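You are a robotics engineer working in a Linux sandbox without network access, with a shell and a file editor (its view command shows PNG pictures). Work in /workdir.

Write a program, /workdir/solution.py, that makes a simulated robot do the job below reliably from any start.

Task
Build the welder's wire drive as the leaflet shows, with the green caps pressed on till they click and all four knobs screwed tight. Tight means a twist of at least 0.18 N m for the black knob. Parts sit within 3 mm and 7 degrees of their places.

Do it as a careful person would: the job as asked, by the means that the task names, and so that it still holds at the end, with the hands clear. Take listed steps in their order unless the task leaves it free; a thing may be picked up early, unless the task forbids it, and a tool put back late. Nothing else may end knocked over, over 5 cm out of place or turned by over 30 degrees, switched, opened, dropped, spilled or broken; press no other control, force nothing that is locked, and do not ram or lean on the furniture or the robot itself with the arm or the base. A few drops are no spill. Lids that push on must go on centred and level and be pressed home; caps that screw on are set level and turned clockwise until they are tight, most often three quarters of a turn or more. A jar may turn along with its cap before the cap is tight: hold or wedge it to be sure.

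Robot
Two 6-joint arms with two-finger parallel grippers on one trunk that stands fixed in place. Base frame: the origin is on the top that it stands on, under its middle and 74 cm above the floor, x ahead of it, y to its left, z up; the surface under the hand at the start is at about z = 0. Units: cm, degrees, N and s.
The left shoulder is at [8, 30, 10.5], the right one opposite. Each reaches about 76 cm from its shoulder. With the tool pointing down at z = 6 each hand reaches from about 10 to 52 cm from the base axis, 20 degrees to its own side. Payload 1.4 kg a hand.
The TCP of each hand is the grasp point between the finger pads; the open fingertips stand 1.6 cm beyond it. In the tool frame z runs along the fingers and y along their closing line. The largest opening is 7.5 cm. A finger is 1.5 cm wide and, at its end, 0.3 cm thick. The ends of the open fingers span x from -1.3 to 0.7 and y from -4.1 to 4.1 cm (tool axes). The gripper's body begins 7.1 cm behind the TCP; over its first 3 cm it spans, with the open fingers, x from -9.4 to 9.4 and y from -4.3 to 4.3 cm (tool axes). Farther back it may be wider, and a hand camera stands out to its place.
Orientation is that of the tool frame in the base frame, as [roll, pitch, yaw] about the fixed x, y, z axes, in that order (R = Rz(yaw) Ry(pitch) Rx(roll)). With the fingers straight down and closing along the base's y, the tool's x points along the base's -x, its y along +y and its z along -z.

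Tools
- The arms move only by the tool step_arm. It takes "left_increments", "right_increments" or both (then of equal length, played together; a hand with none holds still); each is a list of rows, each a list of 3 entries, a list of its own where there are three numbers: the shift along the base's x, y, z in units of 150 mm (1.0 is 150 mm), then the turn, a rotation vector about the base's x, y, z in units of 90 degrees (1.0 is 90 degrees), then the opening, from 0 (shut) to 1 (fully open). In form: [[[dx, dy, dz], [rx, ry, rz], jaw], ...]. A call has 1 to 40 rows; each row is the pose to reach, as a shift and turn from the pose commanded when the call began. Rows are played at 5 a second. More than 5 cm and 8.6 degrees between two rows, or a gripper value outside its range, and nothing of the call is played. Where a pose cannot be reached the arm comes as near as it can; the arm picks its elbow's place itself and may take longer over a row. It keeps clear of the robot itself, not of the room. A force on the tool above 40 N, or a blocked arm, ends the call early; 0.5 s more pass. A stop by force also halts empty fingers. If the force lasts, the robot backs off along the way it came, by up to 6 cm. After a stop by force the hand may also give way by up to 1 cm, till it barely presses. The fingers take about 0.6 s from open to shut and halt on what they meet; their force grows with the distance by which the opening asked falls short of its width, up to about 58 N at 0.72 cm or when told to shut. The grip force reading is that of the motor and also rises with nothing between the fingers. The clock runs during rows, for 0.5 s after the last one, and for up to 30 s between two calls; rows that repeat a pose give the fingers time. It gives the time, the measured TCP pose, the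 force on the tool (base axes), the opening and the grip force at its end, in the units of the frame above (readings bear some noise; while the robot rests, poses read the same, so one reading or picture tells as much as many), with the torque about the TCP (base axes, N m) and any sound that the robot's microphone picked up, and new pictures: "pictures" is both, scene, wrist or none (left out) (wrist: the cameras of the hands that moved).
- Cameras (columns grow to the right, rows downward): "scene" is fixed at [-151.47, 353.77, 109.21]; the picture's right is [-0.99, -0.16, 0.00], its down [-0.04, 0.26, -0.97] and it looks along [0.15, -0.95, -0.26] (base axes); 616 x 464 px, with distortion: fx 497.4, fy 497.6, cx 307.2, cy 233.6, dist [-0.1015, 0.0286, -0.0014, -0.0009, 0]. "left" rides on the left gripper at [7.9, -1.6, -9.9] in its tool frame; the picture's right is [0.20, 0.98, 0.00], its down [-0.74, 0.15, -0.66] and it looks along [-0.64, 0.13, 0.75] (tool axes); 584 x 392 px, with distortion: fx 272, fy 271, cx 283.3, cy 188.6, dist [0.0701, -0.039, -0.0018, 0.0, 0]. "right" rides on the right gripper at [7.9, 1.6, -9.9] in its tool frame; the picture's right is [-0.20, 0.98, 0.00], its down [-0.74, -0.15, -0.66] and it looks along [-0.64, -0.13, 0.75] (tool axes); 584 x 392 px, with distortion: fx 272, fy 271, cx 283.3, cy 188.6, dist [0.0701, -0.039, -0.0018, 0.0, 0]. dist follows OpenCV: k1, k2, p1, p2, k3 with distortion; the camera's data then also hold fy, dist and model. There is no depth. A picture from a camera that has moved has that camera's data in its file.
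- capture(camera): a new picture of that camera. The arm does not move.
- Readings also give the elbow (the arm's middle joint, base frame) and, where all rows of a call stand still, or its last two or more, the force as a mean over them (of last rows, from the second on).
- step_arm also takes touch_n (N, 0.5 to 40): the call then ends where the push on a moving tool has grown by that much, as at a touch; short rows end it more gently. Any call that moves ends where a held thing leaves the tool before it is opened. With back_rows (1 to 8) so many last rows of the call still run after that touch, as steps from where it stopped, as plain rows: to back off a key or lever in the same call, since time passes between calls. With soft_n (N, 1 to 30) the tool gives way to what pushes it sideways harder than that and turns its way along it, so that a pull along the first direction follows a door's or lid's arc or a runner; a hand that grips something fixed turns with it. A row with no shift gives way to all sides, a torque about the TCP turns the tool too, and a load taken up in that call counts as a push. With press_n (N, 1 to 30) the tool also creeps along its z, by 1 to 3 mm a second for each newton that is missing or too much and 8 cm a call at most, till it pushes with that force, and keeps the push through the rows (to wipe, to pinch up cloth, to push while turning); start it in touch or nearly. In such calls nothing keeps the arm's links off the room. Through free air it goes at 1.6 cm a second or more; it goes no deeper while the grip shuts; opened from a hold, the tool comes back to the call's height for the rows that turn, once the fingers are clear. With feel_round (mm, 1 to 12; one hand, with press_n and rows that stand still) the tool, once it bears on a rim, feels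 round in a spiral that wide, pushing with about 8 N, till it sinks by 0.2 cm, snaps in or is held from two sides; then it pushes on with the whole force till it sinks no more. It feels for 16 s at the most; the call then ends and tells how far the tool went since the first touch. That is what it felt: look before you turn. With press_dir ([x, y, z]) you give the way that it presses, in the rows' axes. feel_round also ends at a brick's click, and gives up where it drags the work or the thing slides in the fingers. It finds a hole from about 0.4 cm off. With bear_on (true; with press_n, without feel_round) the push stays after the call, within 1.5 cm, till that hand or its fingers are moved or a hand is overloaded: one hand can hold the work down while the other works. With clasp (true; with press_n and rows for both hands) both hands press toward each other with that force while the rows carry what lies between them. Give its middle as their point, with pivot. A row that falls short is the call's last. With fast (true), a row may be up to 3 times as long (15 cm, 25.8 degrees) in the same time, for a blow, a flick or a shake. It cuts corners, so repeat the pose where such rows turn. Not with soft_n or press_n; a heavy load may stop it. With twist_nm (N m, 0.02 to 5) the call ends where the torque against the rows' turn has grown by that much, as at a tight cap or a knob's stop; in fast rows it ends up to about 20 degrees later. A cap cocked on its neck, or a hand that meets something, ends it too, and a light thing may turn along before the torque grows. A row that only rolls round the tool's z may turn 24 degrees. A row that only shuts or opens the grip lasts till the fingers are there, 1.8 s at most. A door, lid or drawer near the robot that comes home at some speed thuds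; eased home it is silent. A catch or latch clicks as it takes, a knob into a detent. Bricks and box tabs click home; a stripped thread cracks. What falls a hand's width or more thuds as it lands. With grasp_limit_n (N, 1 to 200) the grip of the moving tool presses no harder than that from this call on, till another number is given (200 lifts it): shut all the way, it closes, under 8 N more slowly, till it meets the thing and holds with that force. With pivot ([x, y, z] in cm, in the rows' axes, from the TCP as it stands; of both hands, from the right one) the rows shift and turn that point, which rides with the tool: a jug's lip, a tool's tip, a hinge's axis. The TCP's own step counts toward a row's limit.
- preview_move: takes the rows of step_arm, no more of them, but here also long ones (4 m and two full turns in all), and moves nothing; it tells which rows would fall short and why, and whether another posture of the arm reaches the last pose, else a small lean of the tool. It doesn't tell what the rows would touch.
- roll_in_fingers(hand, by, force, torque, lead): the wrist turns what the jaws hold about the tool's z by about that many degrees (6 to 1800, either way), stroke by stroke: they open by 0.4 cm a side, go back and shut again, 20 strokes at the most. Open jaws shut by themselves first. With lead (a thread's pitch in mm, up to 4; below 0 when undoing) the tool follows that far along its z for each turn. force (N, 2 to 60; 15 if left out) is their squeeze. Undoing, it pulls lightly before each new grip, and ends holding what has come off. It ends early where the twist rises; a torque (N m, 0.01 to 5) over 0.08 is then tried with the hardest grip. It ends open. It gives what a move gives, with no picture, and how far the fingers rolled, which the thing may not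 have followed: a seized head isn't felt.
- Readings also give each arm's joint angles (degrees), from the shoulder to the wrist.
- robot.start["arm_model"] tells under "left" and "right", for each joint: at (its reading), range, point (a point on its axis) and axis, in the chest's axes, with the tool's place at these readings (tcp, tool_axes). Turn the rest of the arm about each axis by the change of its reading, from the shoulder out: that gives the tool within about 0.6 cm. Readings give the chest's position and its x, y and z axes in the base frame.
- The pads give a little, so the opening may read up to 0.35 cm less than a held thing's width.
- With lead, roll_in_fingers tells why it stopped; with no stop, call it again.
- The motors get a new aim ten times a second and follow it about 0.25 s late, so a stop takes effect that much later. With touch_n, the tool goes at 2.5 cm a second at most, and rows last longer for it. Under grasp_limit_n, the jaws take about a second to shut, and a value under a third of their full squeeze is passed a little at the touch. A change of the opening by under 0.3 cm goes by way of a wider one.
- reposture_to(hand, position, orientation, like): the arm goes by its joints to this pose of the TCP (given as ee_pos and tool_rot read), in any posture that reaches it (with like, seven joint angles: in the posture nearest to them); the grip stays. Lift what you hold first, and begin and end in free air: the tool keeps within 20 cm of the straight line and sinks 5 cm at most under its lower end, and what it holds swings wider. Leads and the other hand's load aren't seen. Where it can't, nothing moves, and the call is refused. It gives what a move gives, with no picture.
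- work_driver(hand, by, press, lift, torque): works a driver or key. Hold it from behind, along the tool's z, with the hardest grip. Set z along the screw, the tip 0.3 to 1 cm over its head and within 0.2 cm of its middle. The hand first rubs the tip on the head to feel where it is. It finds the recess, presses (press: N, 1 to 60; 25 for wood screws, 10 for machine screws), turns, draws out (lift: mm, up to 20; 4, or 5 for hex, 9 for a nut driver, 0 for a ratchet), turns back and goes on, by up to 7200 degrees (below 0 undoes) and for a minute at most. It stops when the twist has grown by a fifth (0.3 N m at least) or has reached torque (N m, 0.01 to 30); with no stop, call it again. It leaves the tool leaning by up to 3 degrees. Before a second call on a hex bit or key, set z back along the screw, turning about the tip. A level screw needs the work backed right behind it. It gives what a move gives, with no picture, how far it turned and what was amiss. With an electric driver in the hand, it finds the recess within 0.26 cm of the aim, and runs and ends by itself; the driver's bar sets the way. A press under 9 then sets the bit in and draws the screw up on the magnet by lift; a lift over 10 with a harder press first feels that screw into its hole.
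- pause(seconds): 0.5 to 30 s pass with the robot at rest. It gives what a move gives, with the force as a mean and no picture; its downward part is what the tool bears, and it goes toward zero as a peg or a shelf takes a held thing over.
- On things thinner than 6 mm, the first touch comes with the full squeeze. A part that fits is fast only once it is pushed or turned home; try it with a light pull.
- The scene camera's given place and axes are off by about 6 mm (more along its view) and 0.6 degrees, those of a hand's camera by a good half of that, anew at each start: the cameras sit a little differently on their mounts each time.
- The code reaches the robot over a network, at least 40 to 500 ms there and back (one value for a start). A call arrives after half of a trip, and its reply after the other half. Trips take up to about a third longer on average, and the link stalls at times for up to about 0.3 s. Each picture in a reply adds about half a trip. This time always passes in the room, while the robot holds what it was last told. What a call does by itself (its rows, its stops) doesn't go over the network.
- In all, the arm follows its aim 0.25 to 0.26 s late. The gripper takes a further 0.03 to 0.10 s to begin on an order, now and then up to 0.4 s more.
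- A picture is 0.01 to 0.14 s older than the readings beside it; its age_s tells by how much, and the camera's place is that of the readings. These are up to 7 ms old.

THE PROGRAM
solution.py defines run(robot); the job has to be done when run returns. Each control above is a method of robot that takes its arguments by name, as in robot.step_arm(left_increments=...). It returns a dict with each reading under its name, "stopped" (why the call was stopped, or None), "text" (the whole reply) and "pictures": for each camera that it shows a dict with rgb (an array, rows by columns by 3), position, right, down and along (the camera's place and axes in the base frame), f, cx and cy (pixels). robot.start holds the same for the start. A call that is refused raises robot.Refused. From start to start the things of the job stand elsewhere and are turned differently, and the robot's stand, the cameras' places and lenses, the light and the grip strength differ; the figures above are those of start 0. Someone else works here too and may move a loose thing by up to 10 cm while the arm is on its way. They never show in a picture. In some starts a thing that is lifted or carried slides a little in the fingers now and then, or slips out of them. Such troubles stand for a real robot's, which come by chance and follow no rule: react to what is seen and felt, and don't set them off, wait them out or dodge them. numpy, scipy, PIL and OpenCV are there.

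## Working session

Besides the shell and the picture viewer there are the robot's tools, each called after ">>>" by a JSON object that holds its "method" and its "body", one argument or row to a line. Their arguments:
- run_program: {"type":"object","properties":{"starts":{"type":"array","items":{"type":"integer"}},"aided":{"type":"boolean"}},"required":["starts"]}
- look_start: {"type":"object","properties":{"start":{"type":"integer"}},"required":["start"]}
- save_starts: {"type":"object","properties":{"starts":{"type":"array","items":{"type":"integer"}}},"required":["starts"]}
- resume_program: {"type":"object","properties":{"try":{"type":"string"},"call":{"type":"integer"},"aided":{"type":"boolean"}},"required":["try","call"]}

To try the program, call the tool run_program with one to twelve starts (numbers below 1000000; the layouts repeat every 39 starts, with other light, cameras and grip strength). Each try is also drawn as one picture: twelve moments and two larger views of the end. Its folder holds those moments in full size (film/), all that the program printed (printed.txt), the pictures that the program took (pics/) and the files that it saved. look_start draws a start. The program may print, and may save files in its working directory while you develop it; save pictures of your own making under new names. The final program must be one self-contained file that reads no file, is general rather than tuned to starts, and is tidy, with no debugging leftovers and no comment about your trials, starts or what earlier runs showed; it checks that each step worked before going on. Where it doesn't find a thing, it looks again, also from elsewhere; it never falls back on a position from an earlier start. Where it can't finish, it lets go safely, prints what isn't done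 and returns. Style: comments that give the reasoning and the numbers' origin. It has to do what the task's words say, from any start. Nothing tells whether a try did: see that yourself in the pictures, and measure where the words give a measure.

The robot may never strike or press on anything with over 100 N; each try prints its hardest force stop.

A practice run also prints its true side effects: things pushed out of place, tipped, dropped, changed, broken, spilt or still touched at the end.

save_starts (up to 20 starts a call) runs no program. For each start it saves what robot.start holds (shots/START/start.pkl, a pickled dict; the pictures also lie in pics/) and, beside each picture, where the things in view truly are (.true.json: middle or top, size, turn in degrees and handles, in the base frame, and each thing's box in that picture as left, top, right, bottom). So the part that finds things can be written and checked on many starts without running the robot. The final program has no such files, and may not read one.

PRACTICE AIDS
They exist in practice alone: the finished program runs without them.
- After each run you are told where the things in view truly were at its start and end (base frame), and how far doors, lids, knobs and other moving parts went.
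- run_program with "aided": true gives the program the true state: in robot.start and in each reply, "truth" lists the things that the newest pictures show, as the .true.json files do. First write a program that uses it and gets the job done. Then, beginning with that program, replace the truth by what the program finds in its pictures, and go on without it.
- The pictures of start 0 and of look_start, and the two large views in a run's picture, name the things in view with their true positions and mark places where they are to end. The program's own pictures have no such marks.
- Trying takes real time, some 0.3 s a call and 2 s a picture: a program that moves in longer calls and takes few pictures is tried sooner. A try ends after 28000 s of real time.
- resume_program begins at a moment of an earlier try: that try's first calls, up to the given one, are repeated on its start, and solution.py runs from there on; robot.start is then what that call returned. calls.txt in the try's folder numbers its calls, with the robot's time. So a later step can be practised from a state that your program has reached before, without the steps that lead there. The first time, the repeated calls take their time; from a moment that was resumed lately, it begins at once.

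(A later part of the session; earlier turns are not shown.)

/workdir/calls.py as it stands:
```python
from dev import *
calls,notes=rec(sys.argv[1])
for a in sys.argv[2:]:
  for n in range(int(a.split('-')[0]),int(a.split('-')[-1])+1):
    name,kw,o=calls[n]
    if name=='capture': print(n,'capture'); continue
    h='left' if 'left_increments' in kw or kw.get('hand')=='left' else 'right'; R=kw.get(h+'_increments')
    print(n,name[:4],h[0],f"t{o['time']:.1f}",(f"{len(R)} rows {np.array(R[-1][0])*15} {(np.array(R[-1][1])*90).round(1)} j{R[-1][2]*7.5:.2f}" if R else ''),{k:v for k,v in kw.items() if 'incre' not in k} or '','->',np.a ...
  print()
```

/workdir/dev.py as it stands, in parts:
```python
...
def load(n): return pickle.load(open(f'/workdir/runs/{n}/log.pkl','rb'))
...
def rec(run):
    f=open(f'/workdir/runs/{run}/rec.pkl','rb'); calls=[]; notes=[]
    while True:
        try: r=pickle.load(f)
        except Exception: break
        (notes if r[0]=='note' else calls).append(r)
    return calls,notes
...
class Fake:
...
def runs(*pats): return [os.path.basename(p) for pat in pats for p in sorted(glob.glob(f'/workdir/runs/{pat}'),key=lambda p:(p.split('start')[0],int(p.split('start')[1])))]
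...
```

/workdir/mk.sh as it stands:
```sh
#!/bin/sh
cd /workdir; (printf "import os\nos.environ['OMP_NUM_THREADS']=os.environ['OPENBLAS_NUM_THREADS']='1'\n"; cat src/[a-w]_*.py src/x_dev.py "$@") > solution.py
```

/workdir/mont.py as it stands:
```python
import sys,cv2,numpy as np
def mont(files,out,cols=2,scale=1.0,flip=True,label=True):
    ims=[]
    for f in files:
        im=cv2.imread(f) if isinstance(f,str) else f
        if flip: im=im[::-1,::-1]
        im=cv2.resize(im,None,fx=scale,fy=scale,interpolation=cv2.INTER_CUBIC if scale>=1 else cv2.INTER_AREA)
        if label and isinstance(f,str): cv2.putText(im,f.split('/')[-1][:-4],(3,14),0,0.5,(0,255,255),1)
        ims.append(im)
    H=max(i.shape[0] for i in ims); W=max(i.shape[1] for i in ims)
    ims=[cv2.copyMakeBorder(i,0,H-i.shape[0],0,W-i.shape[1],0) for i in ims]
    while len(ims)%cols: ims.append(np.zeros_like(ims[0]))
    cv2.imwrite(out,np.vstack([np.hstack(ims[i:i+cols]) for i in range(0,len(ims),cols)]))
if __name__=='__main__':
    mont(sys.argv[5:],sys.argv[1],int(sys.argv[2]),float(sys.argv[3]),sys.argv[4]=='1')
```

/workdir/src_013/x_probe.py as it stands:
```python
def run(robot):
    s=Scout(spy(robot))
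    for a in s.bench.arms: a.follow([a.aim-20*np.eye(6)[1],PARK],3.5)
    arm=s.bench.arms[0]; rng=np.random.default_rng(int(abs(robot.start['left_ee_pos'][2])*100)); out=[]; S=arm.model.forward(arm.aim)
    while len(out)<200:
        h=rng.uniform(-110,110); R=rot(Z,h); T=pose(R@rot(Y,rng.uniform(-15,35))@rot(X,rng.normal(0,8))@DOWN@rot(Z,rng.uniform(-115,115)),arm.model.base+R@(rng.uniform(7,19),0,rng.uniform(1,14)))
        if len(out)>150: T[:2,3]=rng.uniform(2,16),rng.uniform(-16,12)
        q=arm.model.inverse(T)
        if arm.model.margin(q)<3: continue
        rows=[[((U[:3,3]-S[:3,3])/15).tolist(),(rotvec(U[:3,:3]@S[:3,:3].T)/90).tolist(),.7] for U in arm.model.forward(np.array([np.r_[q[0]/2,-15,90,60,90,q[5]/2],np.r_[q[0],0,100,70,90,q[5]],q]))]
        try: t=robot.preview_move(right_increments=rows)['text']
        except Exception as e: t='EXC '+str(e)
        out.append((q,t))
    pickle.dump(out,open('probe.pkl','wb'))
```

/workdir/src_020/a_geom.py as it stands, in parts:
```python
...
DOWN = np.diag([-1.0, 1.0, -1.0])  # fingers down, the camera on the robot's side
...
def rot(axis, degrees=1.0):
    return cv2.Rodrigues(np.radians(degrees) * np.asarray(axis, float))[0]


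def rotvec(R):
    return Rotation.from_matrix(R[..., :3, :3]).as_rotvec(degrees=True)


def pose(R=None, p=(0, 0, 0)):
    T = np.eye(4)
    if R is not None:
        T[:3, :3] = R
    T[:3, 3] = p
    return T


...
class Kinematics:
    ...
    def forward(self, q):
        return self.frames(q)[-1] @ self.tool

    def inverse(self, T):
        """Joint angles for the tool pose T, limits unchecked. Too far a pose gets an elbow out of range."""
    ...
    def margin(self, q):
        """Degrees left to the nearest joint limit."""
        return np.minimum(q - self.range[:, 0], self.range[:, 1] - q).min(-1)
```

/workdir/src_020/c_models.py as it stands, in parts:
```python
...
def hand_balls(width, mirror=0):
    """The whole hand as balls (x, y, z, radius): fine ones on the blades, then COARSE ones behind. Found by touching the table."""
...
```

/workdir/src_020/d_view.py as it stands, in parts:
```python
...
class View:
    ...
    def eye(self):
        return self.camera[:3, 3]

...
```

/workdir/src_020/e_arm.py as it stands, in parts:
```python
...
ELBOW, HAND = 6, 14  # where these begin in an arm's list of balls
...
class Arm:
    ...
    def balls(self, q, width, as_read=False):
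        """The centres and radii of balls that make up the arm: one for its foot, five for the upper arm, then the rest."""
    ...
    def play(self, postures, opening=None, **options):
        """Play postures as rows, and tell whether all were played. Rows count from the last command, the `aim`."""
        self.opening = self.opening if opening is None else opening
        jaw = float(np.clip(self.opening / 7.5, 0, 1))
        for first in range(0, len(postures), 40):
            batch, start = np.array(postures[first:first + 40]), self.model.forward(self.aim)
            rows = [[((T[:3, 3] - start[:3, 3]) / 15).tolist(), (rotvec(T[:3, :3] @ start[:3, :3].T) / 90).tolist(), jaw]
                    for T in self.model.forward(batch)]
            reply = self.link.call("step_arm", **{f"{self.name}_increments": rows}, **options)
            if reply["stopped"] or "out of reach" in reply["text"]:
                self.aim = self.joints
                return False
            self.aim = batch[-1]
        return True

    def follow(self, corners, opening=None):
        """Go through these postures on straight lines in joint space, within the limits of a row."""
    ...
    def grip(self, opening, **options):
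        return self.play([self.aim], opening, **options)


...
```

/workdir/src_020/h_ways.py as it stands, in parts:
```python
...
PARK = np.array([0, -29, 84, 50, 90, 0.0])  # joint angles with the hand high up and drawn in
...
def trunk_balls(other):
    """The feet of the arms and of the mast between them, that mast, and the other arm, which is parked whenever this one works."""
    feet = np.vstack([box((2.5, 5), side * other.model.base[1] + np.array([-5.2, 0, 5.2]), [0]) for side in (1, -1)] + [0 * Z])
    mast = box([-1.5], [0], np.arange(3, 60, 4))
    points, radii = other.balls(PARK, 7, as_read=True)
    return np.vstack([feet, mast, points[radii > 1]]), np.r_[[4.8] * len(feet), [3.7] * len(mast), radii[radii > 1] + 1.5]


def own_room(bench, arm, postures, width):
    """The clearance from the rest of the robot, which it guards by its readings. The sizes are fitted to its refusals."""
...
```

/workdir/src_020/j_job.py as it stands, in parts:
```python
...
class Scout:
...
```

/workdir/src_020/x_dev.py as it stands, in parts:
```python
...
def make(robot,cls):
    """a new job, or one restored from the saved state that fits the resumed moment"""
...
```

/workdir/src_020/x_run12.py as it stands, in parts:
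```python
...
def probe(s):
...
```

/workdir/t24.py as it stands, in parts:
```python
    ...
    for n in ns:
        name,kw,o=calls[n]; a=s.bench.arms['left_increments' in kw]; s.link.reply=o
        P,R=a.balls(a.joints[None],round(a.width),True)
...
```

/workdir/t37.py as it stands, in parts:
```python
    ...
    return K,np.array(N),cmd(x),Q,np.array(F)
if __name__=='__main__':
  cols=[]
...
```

```bash
cd /workdir && awk '$1>=70 && $1<=140' runs/020_start2/log.txt | grep -v STATE | cut -c1-260 | head -60
```

```text
70 117s c15   down -0.40 [-0.03  0.03  0.1 ] [-0.7, 0.0, 4.2]
71 117s c15   hold w 4.42 sup 0.47 0.47 [ 0.01  0.   -0.02] [0.01 0.04 0.06]
71 117s c15   body sup 0.53 [ 0.07  0.13 -0.05] [-0.1  -0.11  0.15]
71 117s c15   part [-0.07 -0.09  0.13] tilt 0.1 TRUE [ 0.06 -0.01 -0.13] tilt 0 yaw 30.0
76 122s c16   body sup 0.59 [ 0.01  0.03 -0.06] [-0.02  0.21  0.07]
76 122s c16   RESULT gear sup 0.66 off 0.04 turn 0.1 TRUE [-0.01 -0.1   0.  ] tilt 0 yaw 30.0
78 130s c17 approach gear [ 17.76 -29.79   0.62] 0 right cost 4.6 lean 7 score 14.6 [0.15 0.24] False TRUE [ 0.1   0.17 -0.02] tilt 0 yaw -51.0
79 131s c17    >> None | right hand out of reach, approached as far as the arm can: row 1 (row 1: the arm would meet the robot's body; short by 0.8 cm and 0.0 degrees)
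79 131s c17   at grasp [-0.31 -0.4  -4.68]
81 132s c17    >> None | right hand out of reach, approached as far as the arm can: row 1 (row 1: the arm would meet the robot's body; short by 0.5 cm and 2.0 degrees)
81 132s c17 TROUBLE the fingers missed the gear
82 134s c17    >> None | right hand out of reach, approached as far as the arm can: row 2 (row 2: the arm would meet the robot's body; short by 0.6 cm and 6.0 degrees)
82 134s c17 TROUBLE the right arm was stopped on its way: None
83 135s c18    >> None | right hand out of reach, approached as far as the arm can: row 1 (row 1: the arm would meet the robot's body; short by 0.8 cm and 5.0 degrees)
83 135s c18 TROUBLE the right arm was stopped on its way: None
83 135s c18 search gear
87 149s c19 approach gear [ 17.86 -29.92   0.66] 0 right cost 9.3 lean 30 score 17.0 [0.32 0.07] True TRUE [ 0.01  0.3  -0.06] tilt 0 yaw -51.0
90 153s c19    >> None | right hand out of reach, approached as far as the arm can: row 2 (row 2: the arm would meet the robot's body; short by 0.6 cm and 0.0 degrees)
90 153s c19   at grasp [ 0.03  0.09 -1.17]
92 155s c19 TROUBLE the fingers missed the gear
93 165s c20    >> None | right hand out of reach, approached as far as the arm can: row 40 (row 40: the arm would meet the robot's body; short by 1.5 cm and 2.0 degrees)
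93 165s c20 TROUBLE the right arm was stopped on its way: None
94 167s c21    >> None | right hand out of reach, approached as far as the arm can: row 2 (row 2: the arm would meet the robot's body; short by 1.6 cm and 6.0 degrees)
94 167s c21 TROUBLE the right arm was stopped on its way: None
94 167s c21 search gear
95 168s c21    >> None | right hand out of reach, approached as far as the arm can: row 1 (row 1: the arm would meet the robot's body; short by 0.7 cm and 5.0 degrees)
98 178s c22    >> stopped in row 34 (right hand): the arm was blocked (arm near the robot's body); the commanded pose is now the measured one | 
98 178s c22 TROUBLE the right arm was stopped on its way: stopped in row 34 (right hand): the arm was blocked (arm near the robot's body); the commanded pose is now the measured one
100 185s c23 approach gear [ 17.78 -29.71   0.61] 0 right cost 11.7 lean 8 score 15.4 [0.1  0.01] False TRUE [ 0.08  0.09 -0.01] tilt 0 yaw -51.0
106 192s c23   at grasp [-0.15  0.25 -0.13]
107 193s c23    >> stopped in row 1 (right hand): the force on the tool passed its limit at 40 N (the readings are from after the stop); the commanded pose is now the measured one | 
109 195s c23    >> None | right hand out of reach, approached as far as the arm can: row 2 (row 2: the arm would meet the robot's body; short by 0.3 cm and 0.0 degrees)
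109 195s c23 TROUBLE the fingers missed the gear
110 197s c25    >> None | right hand out of reach, approached as far as the arm can: row 1 (row 1: the arm would meet the robot's body; short by 1.2 cm and 6.0 degrees)
110 197s c25 TROUBLE the right arm was stopped on its way: None
110 197s c25 search gear
111 200s c25    >> None | right hand out of reach, approached as far as the arm can: row 2 (row 2: the arm would meet the robot's body; short by 3.6 cm and 7.0 degrees)
114 207s c26    >> stopped in row 7 (right hand): the arm was blocked (arm near the robot's body); the commanded pose is now the measured one | 
114 207s c26 TROUBLE the right arm was stopped on its way: stopped in row 7 (right hand): the arm was blocked (arm near the robot's body); the commanded pose is now the measured one
115 215s c27    >> None | right hand out of reach, approached as far as the arm can: row 31 (row 31: the arm would meet the robot's body; short by 0.6 cm and 1.0 degrees)
115 215s c27 TROUBLE the right arm was stopped on its way: None
117 222s c28 approach gear [ 17.8  -29.7    0.61] 0 right cost 14.7 lean 8 score 15.0 [0.19 0.2 ] False TRUE [ 0.06  0.08 -0.01] tilt 0 yaw -51.0
119 225s c28    >> None | right hand out of reach, approached as far as the arm can: row 1 (row 1: the arm would meet the robot's body; short by 0.6 cm and 0.0 degrees)
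119 225s c28   at grasp [ 0.04  0.08 -1.37]
121 227s c28 TROUBLE the fingers missed the gear
121 227s c28 search gear
124 236s c29    >> stopped in row 14 (right hand): the arm was blocked (arm near the robot's body); the commanded pose is now the measured one | 
124 236s c29 TROUBLE the right arm was stopped on its way: stopped in row 14 (right hand): the arm was blocked (arm near the robot's body); the commanded pose is now the measured one
127 247s c31 approach gear [ 17.81 -29.87   0.66] 0 right cost 15.9 lean 30 score 17.2 [0.34 0.09] True TRUE [ 0.06  0.25 -0.06] tilt 0 yaw -51.0
131 252s c31   at grasp [0.02 0.01 0.05]
134 256s c31   hold w 4.42 sup 0.65 0.65 [ 0.05 -0.01 -0.14] [-0.16 -0.42  0.83]
137 268s c32   hold w 4.42 sup 0.74 0.78 [-0. -0. -0.] [ 0.09 -0.07  0.04]
139 271s c32   set down [ 15.94 -58.22   0.32] [-0.04 -0.23  0.29] [-1.0, -0.1, 3.8]
```

```bash
cd /workdir && python3 calls.py 020_start2 72-84 | cut -c1-200; python3 - <<'E'
from dev import *
calls,_=rec('020_start2')
for n in (73,75,76,77,78,79,80,81,82,83,84,98,114,124):
    if calls[n][0]!='capture': print(n,calls[n][2]['right_joint angles'])
print(calls[0][2]['arm_model']['right']['range'])
E
```

```text
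72 step r t118.2 1 rows [-0.04  0.08  0.43] [ 0.2 -0.2  0. ] j0.00  -> [ 29.66 -31.22   8.3 ] [-178.    -0.7 -102.4] w 4.42 35.7 F [0.2, 0.0, -0.2] [0.03, 0.05, -0.01] 
73 step r t119.2 1 rows [0. 0. 0.] [0. 0. 0.] j5.22  -> [ 29.66 -31.25   8.3 ] [-178.    -0.7 -102.4] w 5.24 0.1 F [1.0, 1.4, 0.8] [0.01, 0.02, 0.01] 
74 step r t120.6 4 rows [ 0.01 -0.01  2.6 ] [-0.  0. -0.] j5.22  -> [ 29.68 -31.24  10.52] [-178.2   -0.8 -102.4] w 5.24 0.0 F [-0.3, -0.7, -0.4] [0.04, -0.04, 0.05] 
75 step r t122.2 5 rows [-0.1  -0.01  1.79] [ 0.7 -4.8  0. ] j5.22  -> [ 29.65 -31.23  12.46] [-173.5    1.  -102.6] w 5.24 0.1 F [0.7, -0.2, -0.3] [0.01, -0.03, 0.0] 
76 capture
77 step r t129.5 29 rows [-12.16   4.37  -5.91] [-9.1  4.6 24. ] j6.40  -> [ 17.6  -26.56   6.92] [-177.    -7.   -77.9] w 6.43 0.0 F [1.2, 0.6, 1.7] [-0.03, 0.16, -0.05] 
78 capture
79 step r t130.8 4 rows [-0.08 -0.4  -2.65] [-0.   0.  -0.2] j6.40  -> [ 17.64 -26.55   6.85] [-177.    -7.   -77.7] w 6.43 0.0 F [4.1, 2.6, 3.8] [-0.08, 0.37, -0.03] 
80 step r t131.6 1 rows [0. 0. 0.] [0. 0. 0.] j6.40  -> [ 17.62 -26.59   6.85] [-177.1   -7.   -77.8] w 6.43 0.1 F [1.0, 1.7, 2.6] [-0.09, 0.27, -0.05] 
81 step r t132.4 1 rows [-0.34 -0.39 -0.16] [-1.2  0.7 -0.6] j6.40  -> [ 17.62 -26.59   6.85] [-177.1   -7.   -77.8] w 6.43 0.0 F [1.7, 1.9, 2.8] [-0.08, 0.28, -0.06] 
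82 step r t133.8 8 rows [-0.51 -2.39 -0.17] [ 13.8  -0.4 -30.1] j6.40  -> [ 17.61 -26.62   6.8 ] [-177.3   -7.3  -77.8] w 6.43 0.1 F [1.5, 1.0, 1.2] [-0.04, 0.12, -0.03] 
83 step r t135.2 37 rows [-1.2  -1.53 -0.25] [  13.6  -16.6 -134.1] j6.40  -> [ 17.81 -26.55   7.11] [-175.2   -6.3  -78.2] w 6.43 0.0 F [2.8, 0.2, -0.4] [0.08, 0.05, 0.08] 
84 step r t141.7 28 rows [ 0.06 11.01  6.81] [   6.7   12.8 -134.3] j0.50  -> [ 17.49 -15.97  13.76] [173.5 -11.7 148.5] w 0.48 0.1 F [-0.4, 0.1, 0.7] [0.01, -0.02, 0.02] 

73 [7.9, -5.9, 0.0, 119.9, 64.3, 91.3, -69.7]
75 [8.0, -11.2, 0.0, 114.9, 69.8, 91.4, -69.5]
77 [45.2, -30.8, 0.0, 141.2, 70.9, 97.4, -57.1]
79 [45.3, -30.7, 0.0, 141.3, 70.6, 97.5, -57.1]
80 [45.2, -30.7, 0.0, 141.3, 70.7, 97.5, -57.1]
81 [45.2, -30.7, 0.0, 141.3, 70.7, 97.5, -57.1]
82 [45.1, -30.4, 0.0, 141.3, 70.7, 97.6, -57.1]
83 [45.1, -32.5, 0.0, 141.4, 70.5, 97.9, -57.0]
84 [26.3, -17.9, 0.0, 119.8, 78.7, 76.7, 58.5]
98 [18.2, -37.0, 0.0, 131.4, 72.1, 86.4, -49.9]
114 [6.1, -40.6, 0.0, 137.1, 72.7, 93.2, 75.4]
124 [-36.5, -27.9, 0.0, 136.4, 74.3, 76.3, 39.1]
[[-148.0, 173.0], [-88.0, 118.0], [0.0, 0.0], [2.0, 175.0], [-88.0, 88.0], [2.0, 178.0], [-118.0, 118.0]]
```

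```bash
cd /workdir && cat src/x_probe.py; ls t*.py | tr '\n' ' '; grep -l "own_room\|trunk" t*.py; cat > t40.py <<'E'
"""own_room at refused rows"""
from dev import *
for run in runs(*sys.argv[1:]):
    calls,_=rec(run); s=Scout(Fake(calls[0][2])); b=s.bench
    for n,c in enumerate(calls):
        if c[0]!='step_arm' or not ('robot' in c[2]['text'] or 'out of reach' in c[2]['text'] or c[2]['stopped']): continue
        s.link.reply=c[2]; arm=b.arms['left_increments' in c[1]]; q=arm.joints; w=round(arm.width,1)
        points,radii=arm.balls(q[None],w,as_read=True); trunk,sizes=trunk_balls(b.arms[arm is b.arms[0]]); rest=np.vstack([points[0,:ELBOW],trunk]); R=np.r_[radii[:ELBOW],sizes]
        D=cdist(points[0,ELBOW+4:],rest)-radii[ELBOW+4:,None]-R; i,j=np.unravel_index(D.argmin(),D.shape)
        print(run[4:],n,q.round(),w,own_room(b,arm,q[None],w),f'{D.min():.1f}',i+ELBOW+4-HAND,hand_balls(w,arm.mirror)[i+ELBOW+4-HAND] if i+ELBOW+4>=HAND else '',j,re.findall(r'\((.*?)[;)]',c[2]['stopped'] or c[2]['text'][c[2]['text'].index('out of reach'):])[0][-30:])
E
python3 t40.py '020*'
```

```text
LIMIT,TROUBLES=2300,12
def run(robot):
    s=make(robot,Job); a=s.arms[0]; out=[]; spot=a.base+np.array([-3,-29,0]); spot[2]=0
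    # the hand's back leans toward +x
    for side,cases in ((0,[(0,0,2),(25,0,2),(32,0,2),(38,0,2),(38,0,7),(46,0,2),(58,0,2),(72,0,2),(46,12,2),(46,-12,2),(46,12,7),(46,-12,7)]),(180,[(0,0,2),(38,0,2),(46,0,2),(52,0,2),(60,0,2),(72,0,2),(58,12,2),(58,-12,2)])):
        for lean,tilt,w in cases:
            R=rot(X,tilt)@rot(Y,lean)@rot(Z,side)@DOWN; h=max(3.5,-apply(pose(R),box((-10.5,9.4),(-4.3,4.3),[-6]))[:,2].min()+1.5); T=pose(R,spot+h*Z); q=a.calibration.inverse(T)
            if a.model.margin(q)<2: log('skip',side,lean,tilt,q); continue
            try:
                if not out: a.follow([a.raised(a.aim,10),a.raised(q,12)],w)
                a.follow([a.raised(q,3),q],w); a.play([a.aim]*3)
                a.slide(shifted(T,-(h-.3)*Z),0.3,touch_n=5); a.shift(-0.9*Z); a.play([a.aim]*3,touching=True)
                B=a.tool; out.append((side,lean,tilt,w,B)); print(side,lean,tilt,w,'z',B[2,3].round(2),'up',B[2,:3].round(3),'F',np.array(a.reading('wrist_force')),np.array(a.reading('torque')))
                a.follow([a.raised(a.aim,5)])
            except Trouble as t: print(t)
    pickle.dump(out,open('probe.pkl','wb'))
t1.py t10.py t11.py t12.py t13.py t14.py t15.py t16.py t17.py t2.py t20.py t21.py t22.py t23.py t24.py t25.py t26.py t27.py t28.py t29.py t3.py t30.py t31.py t32.py t33.py t34.py t35.py t36.py t37.py t38.py t39.py t4.py t5.py t6.py t7.py t8.py t9.py t_kin.py t_log.py t24.py
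t39.py
start1 666 [41. 19. 86. 74. 89. 10.] 2.5 [13.83] 12.7 88 [  8.2  -1.7 -10.5   1.7] 4 left hand
start1 751 [ 57.  36.  61.  82.  91. -33.] 2.6 [14.74] 13.9 88 [  8.2   1.7 -10.5   1.7] 5 right hand
start1 843 [26. 25. 77. 78. 89. 21.] 2.6 [15.62] 14.1 88 [  8.2  -1.7 -10.5   1.7] 5 left hand
start1 854 [22. 17. 90. 74. 89. 83.] 2.5 [14.09] 15.5 -4  5 left hand
start1 927 [36. 28. 72. 76. 90. 74.] 2.6 [16.15] 16.8 -4  5 right hand
start1 974 [42. 39. 56. 82. 90. -1.] 2.5 [17.63] 12.5 88 [  8.2   1.7 -10.5   1.7] 5 right hand
start2 79 [ 45. -31. 141.  71.  98. -57.] 6.4 [0.53] -0.0 35 [-0.6   4.45 -5.8   1.25] 1 rm would meet the robot's body
start2 81 [ 45. -31. 141.  71.  97. -57.] 6.4 [0.51] -0.0 35 [-0.6   4.45 -5.8   1.25] 1 rm would meet the robot's body
start2 82 [ 45. -30. 141.  71.  98. -57.] 6.4 [0.5] -0.0 35 [-0.6   4.45 -5.8   1.25] 1 rm would meet the robot's body
start2 83 [ 45. -33. 141.  71.  98. -57.] 6.4 [0.58] 0.0 35 [-0.6   4.45 -5.8   1.25] 1 rm would meet the robot's body
start2 90 [ 62.  -5. 144.  64. 110. -37.] 6.4 [2.17] 1.0 35 [-0.6   4.45 -5.8   1.25] 1 rm would meet the robot's body
start2 93 [-55. -28. 139.  73.  75.  33.] 6.4 [0.8] 0.4 67 [-0.33 -4.18 -4.2   0.98] 1 rm would meet the robot's body
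start2 94 [-55. -28. 139.  73.  75.  33.] 6.4 [0.81] 0.4 67 [-0.33 -4.18 -4.2   0.98] 1 rm would meet the robot's body
start2 95 [-55. -29. 139.  72.  74.  33.] 3.6 [2.09] 1.6 71 [-0.6  -3.05 -5.8   1.25] 1 rm would meet the robot's body
start2 98 [ 18. -37. 131.  72.  86. -50.] 6.4 [3.41] 3.4 31 [-0.33  4.18 -4.2   0.98] 1 right hand
start2 107 [  5. -35. 151.  56.  97.  37.] 5.6 [0.74] 0.7 83 [-0.9 -2.9 -8.3  1.6] 1 right hand
start2 109 [  5. -36. 149.  60.  97.  38.] 6.5 [0.61] 0.5 71 [-0.6  -4.5  -5.8   1.25] 1 rm would meet the robot's body
start2 110 [  5. -36. 149.  60.  97.  38.] 6.5 [0.64] 0.5 71 [-0.6  -4.5  -5.8   1.25] 1 rm would meet the robot's body
start2 111 [  5. -36. 149.  60.  97.  38.] 0.5 [0.64] 0.6 83 [-0.9 -2.9 -8.3  1.6] 1 rm would meet the robot's body
start2 114 [  6. -41. 137.  73.  93.  75.] 6.4 [1.71] 1.6 71 [-0.6  -4.45 -5.8   1.25] 1 right hand
start2 115 [ 21. -44. 141.  74.  85. -80.] 6.4 [-0.02] -0.1 34 [-1.93  4.45 -5.8   1.25] 1 rm would meet the robot's body
start2 119 [  9. -36. 148.  60.  96.  26.] 6.4 [0.22] 0.2 88 [  8.2   1.7 -10.5   1.7] 1 rm would meet the robot's body
start2 124 [-37. -28. 136.  74.  76.  39.] 6.4 [1.19] 1.0 67 [-0.33 -4.18 -4.2   0.98] 1 right hand
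start2 497 [-60. -24. 145.  57.  94. -46.] 4.6 [2.25] 2.3 3 [0.5  2.45 1.41 0.15] 15 rm would meet the robot's body
start2 502 [-85. -24. 137.  66.  93.  34.] 4.6 [3.21] 3.2 39 [ 0.5  -2.45  1.41  0.15] 15 rm would meet the robot's body
start3 626 [ 48.   3. 106.  71.  89. -98.] 2.5 [11.85] 14.2 -4  5 right hand
start3 713 [ 14.  16.  91.  72.  88. -13.] 2.5 [12.02] 11.4 88 [  8.2   1.7 -10.5   1.7] 4 right hand
start3 835 [ 39.  33.  66.  80.  88. -13.] 2.5 [16.42] 12.2 88 [  8.2   1.7 -10.5   1.7] 5 right hand
start6 831 [26. 25. 78. 77. 87. 15.] 2.5 [15.53] 13.5 88 [  8.2  -1.7 -10.5   1.7] 5 left hand
start6 922 [47. 31. 70. 80. 87. 29.] 2.5 [16.45] 15.4 88 [  8.2  -1.7 -10.5   1.7] 5 left hand
start6 931 [46. 30. 70. 77. 89. 31.] 1.8 [16.44] 16.6 88 [  8.2  -1.7 -10.5   1.7] 5 left hand
start6 937 [51. 32. 68. 76. 87. -3.] 0.0 [16.65] 13.3 88 [  8.2  -1.7 -10.5   1.7] 5 left hand
start6 948 [45. 30. 70. 78. 89. 39.] 1.0 [16.41] 17.0 -4  5 left hand
start6 954 [51. 31. 68. 75. 88. -4.] 0.0 [16.57] 13.6 88 [  8.2  -1.7 -10.5   1.7] 5 left hand
start6 965 [45. 30. 69. 78. 90. 27.] 0.0 [16.53] 15.6 88 [  8.2  -1.7 -10.5   1.7] 5 left hand
start6 971 [51. 32. 67. 76. 87. -3.] 0.0 [16.67] 13.3 88 [  8.2  -1.7 -10.5   1.7] 5 left hand
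start6 1061 [ 47.  25.  80.  75.  93. -91.] 2.6 [15.38] 16.3 -4  5 right hand
start7 518 [-21. -46. 147.  62.  83.  26.] 5.2 [0.78] 0.6 71 [-0.6  -3.85 -5.8   1.25] 1 rm would meet the robot's body
start7 521 [ 28. -48. 144.  65. 103. -33.] 5.2 [1.79] 0.9 35 [-0.6   3.85 -5.8   1.25] 1 rm would meet the robot's body
start7 522 [-30. -46. 142.  67.  82.  44.] 5.2 [1.77] 0.7 71 [-0.6  -3.85 -5.8   1.25] 1 rm would meet the robot's body
start7 760 [ 34.   7. 102.  72.  89. 110.] 2.5 [12.38] 14.5 -4  5 right hand
start7 846 [ 30.  27.  76.  79.  90. -10.] 2.5 [14.23] 11.4 88 [  8.2   1.7 -10.5   1.7] 5 right hand
start7 953 [ 54.  30.  70.  81.  90. -38.] 2.6 [16.37] 14.2 88 [  8.2   1.7 -10.5   1.7] 5 right hand
start7 1037 [35. 27. 76. 76. 90. 81.] 2.6 [15.79] 16.6 -4  5 left hand
start8 50 [ 19. -80. 161.  26.  83.   5.] 0.5 [0.15] 0.1 89 [  5.   -1.  -12.    1.6] 1 rm would meet the robot's body
start8 53 [ 19. -81. 162.  26.  83.   5.] 0.5 [0.07] 0.1 89 [  5.   -1.  -12.    1.6] 1 rm would meet the robot's body
start8 56 [ 19. -81. 162.  26.  83.   5.] 0.5 [0.08] 0.1 89 [  5.   -1.  -12.    1.6] 1 rm would meet the robot's body
start8 59 [ 19. -81. 162.  26.  83.   5.] 0.5 [0.08] 0.1 89 [  5.   -1.  -12.    1.6] 1 rm would meet the robot's body
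start8 63 [ 19. -81. 162.  26.  83.   5.] 0.5 [0.07] 0.1 89 [  5.   -1.  -12.    1.6] 1 rm would meet the robot's body
start8 64 [ 19. -81. 162.  26.  83.   5.] 0.5 [0.07] 0.1 89 [  5.   -1.  -12.    1.6] 1 rm would meet the robot's body
start8 65 [ 19. -81. 162.  26.  83.   5.] 0.5 [0.07] 0.1 89 [  5.   -1.  -12.    1.6] 1 rm would meet the robot's body
start19 170 [ 47. -18. 144.  67.  96. -36.] 3.7 [1.19] 0.6 71 [-0.6  -3.1  -5.8   1.25] 1 rm would meet the robot's body
start19 644 [ 50.   7. 101.  71.  88. -92.] 2.5 [12.62] 14.6 -4  5 right hand
start19 655 [41. 19. 86. 69. 88.  4.] 0.0 [14.42] 13.5 88 [  8.2   1.7 -10.5   1.7] 4 right hand
start19 666 [ 50.  12.  95.  69.  85. -58.] 0.0 [13.45] 15.1 -4  5 right hand
start19 761 [29. 26. 77. 79. 88. -3.] 2.5 [14.1] 11.6 88 [  8.2   1.7 -10.5   1.7] 5 right hand
start19 855 [ 54.  29.  72.  79.  88. -31.] 2.6 [16.23] 13.6 88 [  8.2   1.7 -10.5   1.7] 5 right hand
start19 985 [37. 38. 58. 83. 87. 35.] 2.6 [17.46] 16.9 88 [  8.2  -1.7 -10.5   1.7] 5 left hand
start24 120 [ 55. -28. 140.  70.  93. -36.] 6.4 [0.72] 0.4 31 [-0.33  4.18 -4.2   0.98] 1 rm would meet the robot's body
start24 617 [ 31.  -0. 108.  68.  89. 108.] 2.5 [11.45] 13.9 -4  5 right hand
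start24 712 [ 38.  -7. 114.  69.  90. -93.] 2.5 [10.56] 13.4 -4  5 right hand
start24 816 [ 21.   5. 103.  68.  89. -78.] 2.5 [12.24] 14.4 -4  5 right hand
start24 937 [ 46.  21.  82.  73.  90. -84.] 2.5 [15.02] 16.1 -4  5 right hand
```

```bash
cd /workdir && cat t24.py; grep -n "preview" src/x_*.py | cut -c1-260
```

```text
from dev import *
for run,ns in (('016_start0',(327,330,334,340,424)),('016_start19',(208,395,397))):
    calls,notes=rec(run); s=Scout(Fake(calls[0][2]))
    for n in ns:
        name,kw,o=calls[n]; a=s.bench.arms['left_increments' in kw]; s.link.reply=o
        P,R=a.balls(a.joints[None],round(a.width),True)
        print(run,n,a.name,a.joints.round(),'elbow',o[a.name+'_elbow'],'wrist',P[0,11].round(),P[0,13].round(),'own',own_room(s.bench,a,a.joints[None],round(a.width)))
    T={}
    for c in calls:
        for t in c[2].get('truth') or []:
            if t['name'] not in NAME: T[t['name'],round(t['centre'][0]/5),round(t['centre'][1]/5)]=t
    for t in T.values(): print('   ',t['name'],t['centre'],t.get('size'),t.get('yaw'))
src/x_run12.py:36:        try: t=SPY.r.preview_move(right_increments=rows)['text']
```

```bash
cd /workdir && sed -n 22,45p src/x_run12.py | cut -c1-300; grep -l "012" t*.py; ls runs/012_start0
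```

```text
                whole=arm.play([P(x,-.6) for x in np.linspace(a,lo,int((a-lo)/7.5)+2)],0,touching=True,twist_nm=tw); st(f'stroke tw{tw} F{F}'); tr()
                if 'crack' in s.link.reply['text']: break
                if not whole: tw+=.15; F+=8
                if tw>1: break
                arm.play([arm.joints]); arm.grip(3.5); a=heading((arm.tool@inv(T0))[:3,0]); z=arm.tool[2,3]-T0[2,3]
                arm.play([P(x,0) for x in np.linspace(a,hi,int((hi-a)/7.5)+2)]); a=hi; st('back'); arm.grip(0,grasp_limit_n=F)
def probe(s):
    arm=s.bench.arms[0]; rng=np.random.default_rng(1); out=[]; S=arm.model.forward(arm.aim)
    while len(out)<260:
        h=rng.uniform(-110,110); R=rot(Z,h); T=pose(R@rot(Y,rng.uniform(-15,35))@rot(X,rng.normal(0,8))@DOWN@rot(Z,rng.uniform(-115,115)),arm.model.base+R@(rng.uniform(7,19),0,rng.uniform(1,14)))
        if len(out)>200: T[:2,3]=rng.uniform(2,14),rng.uniform(-14,8)
        q=arm.model.inverse(T)
        if arm.model.margin(q)<3: continue
        rows=[[((U[:3,3]-S[:3,3])/15).tolist(),(rotvec(U[:3,:3]@S[:3,:3].T)/90).tolist(),.5] for U in arm.model.forward(np.array([np.r_[q[0],0,100,70,90,q[5]],q]))]
        try: t=SPY.r.preview_move(right_increments=rows)['text']
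        except Exception as e: t='EXC '+str(e)
        out.append((q,t))
    pickle.dump(out,open('probe.pkl','wb'))
def run(robot):
    s,seats=make(robot,Fitter)
    KIT.clear(); KIT.update(gear=1,arm=1,steel=1,roller=1,cap=1,knob=2)
    try:
        if s.bench.body is None: s.get_bearings(); log([a.name for a in s.arms],s.missing(),len(s.bench.loose),SPY.npic); save_map(s.bench)
        for seat in [seats[i] for i in (2,4,11,13,15,19,17)]:
calls.txt
film
film.png
log.txt
map.png
pics
printed.txt
rec.pkl
solution.py
state_222.0.pkl
state_269.8.pkl
state_295.6.pkl
state_338.6.pkl
state_447.4.pkl
state_465.3.pkl
```

```bash
cd /workdir && cat > src/x_prev.py <<'E'
def run(robot):
    s=make(robot,Job); seed=int(os.getcwd().split('start')[-1]); arm=s.bench.arms[seed%2]; rng=np.random.default_rng(seed); out=[]
    for a in s.bench.arms: a.follow([a.aim-20*np.eye(6)[1],PARK],3.5)
    arm.follow([np.array([0,0,80,70,90,0.])]); S=arm.model.forward(arm.aim)
    for w in (0.5,3.5,6.4):
        arm.grip(w); arm.play([arm.aim]*3); k=0
        while k<260:
            h=rng.uniform(-120,120); R=rot(Z,h); T=pose(R@rot(Y,rng.uniform(-40,40))@rot(X,rng.normal(0,15))@DOWN@rot(Z,rng.uniform(-115,115)),arm.model.base+R@(rng.uniform(7,20),0,rng.uniform(1,3) if k%2 else rng.uniform(1,16)))
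            if k>225: T[:2,3]=rng.uniform(2,14),rng.uniform(-14,8)*arm.mirror
            q=arm.model.inverse(T)
            if arm.model.margin(q)<3 or not -1.5<own_room(s.bench,arm,q[None],w)[0]<4.5: continue
            rows=[[((U[:3,3]-S[:3,3])/15).tolist(),(rotvec(U[:3,:3]@S[:3,:3].T)/90).tolist(),w/7.5] for U in arm.model.forward(np.array([np.r_[q[0],0,100,70,90,q[5]],q]))]
            try: t=SPY.r.preview_move(**{arm.name+'_increments':rows})['text']
            except Exception as e: t='EXC '+str(e)
            out.append((arm.name,w,q,t)); k+=1
    pickle.dump(out,open('probe.pkl','wb'))
E
./mk.sh src/x_prev.py
```

```text
(no output)
```

>>> {"method": "run_program", "body": {
  "starts": [0,1,8,13],
  "aided": true
}}

```text
start 0: the program ran to its end; ended at 82 s after 789 calls; force stops 0; side effects: none; picture: runs/021_start0/film.png
truly, at the start (base frame, cm): blue pressure arm middle [8.9, 44.4, 1.7], turned -110.0 degrees; yellow wire guide middle [40.8, 56.1, 1.4], turned 104.0 degrees; blue pressure arm middle [44.6, -23.5, 1.7], turned 12.0 degrees; brass pinion middle [29.0, 51.7, 1.9], turned -30.0 degrees; black knob middle [49.2, 55.6, 0.9], turned -47.0 degrees; drive parts board middle [34.5, 40.0, 0.5], turned -90.0 degrees; red tape gun middle [50.9, -35.0, 2.9], turned 0.0 degrees; wire drive body middle [33.5, 15.0, 4.9], turned -90.0 degrees; drive parts board middle [33.8, -9.3, 0.5], turned -91.0 degrees; leaflet middle [62.9, 9.6, 13.3], turned -91.0 degrees; contact tip box middle [53.5, 70.0, 1.4], turned -90.0 degrees; fixture plate middle [33.5, 15.0, -27.0], turned -90.0 degrees
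truly, at the end (base frame, cm): blue pressure arm middle [8.9, 44.4, 1.7], turned -110.0 degrees; yellow wire guide middle [40.8, 56.1, 1.4], turned 104.0 degrees; blue pressure arm middle [44.6, -23.5, 1.7], turned 12.0 degrees; brass pinion middle [29.0, 51.7, 1.9], turned -30.0 degrees; black knob middle [49.2, 55.6, 0.9], turned -47.0 degrees; red tape gun middle [50.9, -35.0, 2.9], turned 0.0 degrees; drive parts board middle [33.8, -9.3, 0.5], turned -91.0 degrees; wire drive body middle [33.5, 15.0, 4.9], turned -90.0 degrees; drive parts board middle [34.5, 40.0, 0.5], turned -90.0 degrees

start 1: the program ran to its end; ended at 93 s after 789 calls; force stops 0; side effects: none; picture: runs/021_start1/film.png
truly, at the start (base frame, cm): white drive gear middle [17.1, 44.1, 0.6], turned 146.0 degrees; grooved steel roller middle [43.7, 46.7, 0.6], turned -70.0 degrees; blue pressure arm middle [29.1, 43.0, 2.2], turned -85.0 degrees; red tensioner middle [32.7, 28.9, 1.9], turned -5.0 degrees; black pressure roller middle [34.8, 46.5, 0.6], turned 143.0 degrees; yellow wire guide middle [50.7, 29.9, 0.6], turned 87.0 degrees; white drive gear middle [30.3, 19.7, 1.5], turned -81.0 degrees; grooved steel roller middle [32.8, -23.7, 1.5], turned 18.0 degrees; red tensioner middle [44.4, -34.8, 1.0], turned 113.0 degrees; yellow wire guide middle [51.6, -33.5, 1.4], turned 177.0 degrees; brass pinion middle [46.4, 10.3, 1.2], turned 179.0 degrees; green axle cap middle [39.6, 21.5, 1.6], turned -122.0 degrees; black knob middle [50.9, 36.9, 1.3], turned -88.0 degrees; black knob middle [47.7, 4.1, 0.9], turned -48.0 degrees; green axle cap middle [32.6, -30.9, 1.6], turned 165.0 degrees; black knob middle [39.8, -18.8, 1.8], turned 116.0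 degrees
truly, at the end (base frame, cm): white drive gear middle [17.1, 44.1, 0.6], turned 146.0 degrees; grooved steel roller middle [43.7, 46.7, 0.6], turned -70.0 degrees; blue pressure arm middle [29.1, 43.0, 2.2], turned -85.0 degrees; red tensioner middle [32.7, 28.9, 1.9], turned -5.0 degrees; black pressure roller middle [34.8, 46.5, 0.6], turned 143.0 degrees; yellow wire guide middle [50.7, 29.9, 0.6], turned 87.0 degrees; white drive gear middle [30.3, 19.7, 1.5], turned -81.0 degrees; brass pinion middle [46.4, 10.3, 1.2], turned 179.0 degrees; green axle cap middle [39.6, 21.5, 1.6], turned -122.0 degrees; black knob middle [50.9, 36.9, 1.3], turned -88.0 degrees; black knob middle [47.7, 4.1, 0.9], turned -48.0 degrees; drive parts board middle [34.5, 30.0, 0.5], turned -90.0 degrees; wire drive body middle [33.5, 5.0, 4.9], turned -90.0 degrees; contact tip box middle [53.5, 60.0, 1.4], turned -90.0 degrees; leaflet middle [61.5, -1.0, 13.3], turned -90.0 degrees; drive parts board middle [34.5, -20.0, 0.5], turned -90.0 degrees

start 8: the program ran to its end; ended at 223 s after 789 calls; force stops 0; side effects: none; picture: runs/021_start8/film.png
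truly, at the start (base frame, cm): white drive gear middle [28.6, 18.9, 1.5], turned -164.0 degrees; grooved steel roller middle [39.3, 15.0, 1.5], turned 39.0 degrees; blue pressure arm middle [18.1, 39.2, 1.7], turned 101.0 degrees; black pressure roller middle [40.5, 40.7, 0.6], turned 135.0 degrees; yellow wire guide middle [30.7, 39.9, 1.4], turned 169.0 degrees; white drive gear middle [51.7, -39.2, 0.6], turned -8.0 degrees; grooved steel roller middle [47.2, -15.1, 1.5], turned -89.0 degrees; brass pinion middle [37.2, 32.1, 2.1], turned 116.0 degrees; orange middle guide middle [41.9, -37.4, 0.6], turned 179.0 degrees; green axle cap middle [47.6, 14.1, 1.6], turned 14.0 degrees; green axle cap middle [46.2, -6.6, 0.7], turned 97.0 degrees; drive parts board middle [34.5, 25.0, 0.5], turned -90.0 degrees; drive parts board middle [34.5, -25.0, 0.5], turned -90.0 degrees; red tape gun middle [50.9, -50.0, 2.9], turned 0.0 degrees; contact tip box middle [53.5, 55.0, 1.4], turned -90.0 degrees; wire drive body middle [33.5, 0.0, 4.9], turned -90.0 degrees
truly, at the end (base frame, cm): white drive gear middle [28.6, 18.9, 1.5], turned -164.0 degrees; grooved steel roller middle [39.3, 15.0, 1.5], turned 39.0 degrees; blue pressure arm middle [18.1, 39.2, 1.7], turned 101.0 degrees; black pressure roller middle [40.5, 40.7, 0.6], turned 135.0 degrees; yellow wire guide middle [30.7, 39.9, 1.4], turned 169.0 degrees; white drive gear middle [51.7, -39.2, 0.6], turned -8.0 degrees; brass pinion middle [37.2, 32.1, 2.1], turned 116.0 degrees; green axle cap middle [47.6, 14.1, 1.6], turned 14.0 degrees; drive parts board middle [34.5, -25.0, 0.5], turned -90.0 degrees; red tape gun middle [50.9, -50.0, 2.9], turned 0.0 degrees; wire drive body middle [33.5, 0.0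, 4.9], turned -90.0 degrees; leaflet middle [62.5, 0.0, 13.3], turned -90.0 degrees; drive parts board middle [34.5, 25.0, 0.5], turned -90.0 degrees

start 13: the program ran to its end; ended at 129 s after 789 calls; force stops 0; side effects: none; picture: runs/021_start13/film.png
truly, at the start (base frame, cm): white drive gear middle [46.5, 27.8, 1.5], turned -118.0 degrees; grooved steel roller middle [47.6, 17.5, 1.1], turned 20.0 degrees; blue pressure arm middle [27.2, 49.9, 1.7], turned -177.0 degrees; red tensioner middle [25.3, 21.3, 1.9], turned 5.0 degrees; black pressure roller middle [7.8, 15.5, 0.6], turned -68.0 degrees; yellow wire guide middle [15.9, 27.4, 1.4], turned -132.0 degrees; white drive gear middle [22.2, -16.5, 1.5], turned -27.0 degrees; grooved steel roller middle [57.5, -20.2, 0.6], turned -117.0 degrees; blue pressure arm middle [14.2, -25.1, 1.7], turned -102.0 degrees; red tensioner middle [39.3, -30.9, 1.9], turned -138.0 degrees; black pressure roller middle [33.0, -31.9, 1.3], turned -43.0 degrees; yellow wire guide middle [16.9, -1.6, 1.4], turned -72.0 degrees; brass pinion middle [46.3, 45.3, 1.2], turned 71.0 degrees; orange middle guide middle [46.3, -3.1, 1.4], turned 94.0 degrees; black knob middle [25.1, 27.5, 1.8], turned -138.0 degrees; black knob middle [35.0, 34.4, 1.8], turned 123.0 degrees
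truly, at the end (base frame, cm): white drive gear middle [46.5, 27.8, 1.5], turned -118.0 degrees; grooved steel roller middle [47.6, 17.5, 1.1], turned 20.0 degrees; blue pressure arm middle [27.2, 49.9, 1.7], turned -177.0 degrees; red tensioner middle [25.3, 21.3, 1.9], turned 5.0 degrees; black pressure roller middle [7.8, 15.5, 0.6], turned -68.0 degrees; yellow wire guide middle [15.9, 27.4, 1.4], turned -132.0 degrees; white drive gear middle [22.2, -16.5, 1.5], turned -27.0 degrees; grooved steel roller middle [57.5, -20.2, 0.6], turned -117.0 degrees; blue pressure arm middle [14.2, -25.1, 1.7], turned -102.0 degrees; red tensioner middle [39.3, -30.9, 1.9], turned -138.0 degrees; black pressure roller middle [33.0, -31.9, 1.3], turned -43.0 degrees; yellow wire guide middle [16.9, -1.6, 1.4], turned -72.0 degrees; brass pinion middle [46.3, 45.3, 1.2], turned 71.0 degrees; orange middle guide middle [46.3, -3.1, 1.4], turned 94.0 degrees; green axle cap middle [18.7, 37.1, 0.7], turned 29.0 degrees; black knob middle [25.1, 27.5, 1.8], turned -138.0 degrees
```

```bash
cd /workdir && cat > t41.py <<'E'
from dev import *
import collections
D=[]
for run in runs('021*'):
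    s=Scout(Fake(pickle.load(open(f'runs/{run}/rec.pkl','rb'))[2])); b=s.bench
    for h,w,q,t in pickle.load(open(f'runs/{run}/probe.pkl','rb')): D.append((b,b.arms[h=='left'],w,q,t))
if __name__=='__main__':
    C=collections.Counter(re.sub(r'-?\d+\.?\d*','N',d[4].replace('row 1','row one').replace('row 2','row two'))[:150] for d in D)
    for k,v in C.most_common(8): print(v,k)
    r=np.array([own_room(b,a,q[None],w)[0] for b,a,w,q,t in D]); hit=np.array(['meet' in d[4] for d in D])
    for lo in np.arange(-1.5,4.5,.5): m=(r>lo)&(r<lo+.5); print(lo,m.sum(),hit[m].mean().round(2))
E
python3 t41.py
```

```text
1797 every row is in reach
432 right hand would fall short: row two (row two: the arm would meet the robot's body; short by N cm and N degrees; no clear posture reaches the last pos
419 left hand would fall short: row two (row two: the arm would meet the robot's body; short by N cm and N degrees; no clear posture reaches the last pose
75 left hand would fall short: row one, N (row one: the arm would meet the robot's body; short by N cm and N degrees; another posture of the arm reaches 
61 right hand would fall short: row one, N (row one: the arm would meet the robot's body; short by N cm and N degrees; another posture of the arm reaches
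61 left hand would fall short: row one, N (row one: the arm would meet the robot's body; short by N cm and N degrees; no clear posture reaches the last p
58 right hand would fall short: row one, N (row one: the arm would meet the robot's body; short by N cm and N degrees; no clear posture reaches the last 
42 left hand would fall short: row one, N (row one: joint N at its end (N is at the shoulder); short by N cm and N degrees; another posture of the arm re
-1.5 269 0.89
-1.0 271 0.89
-0.5 273 0.77
0.0 294 0.51
0.5 296 0.39
1.0 304 0.2
1.5 271 0.13
2.0 236 0.17
2.5 259 0.09
3.0 237 0.09
3.5 209 0.05
4.0 201 0.04
```

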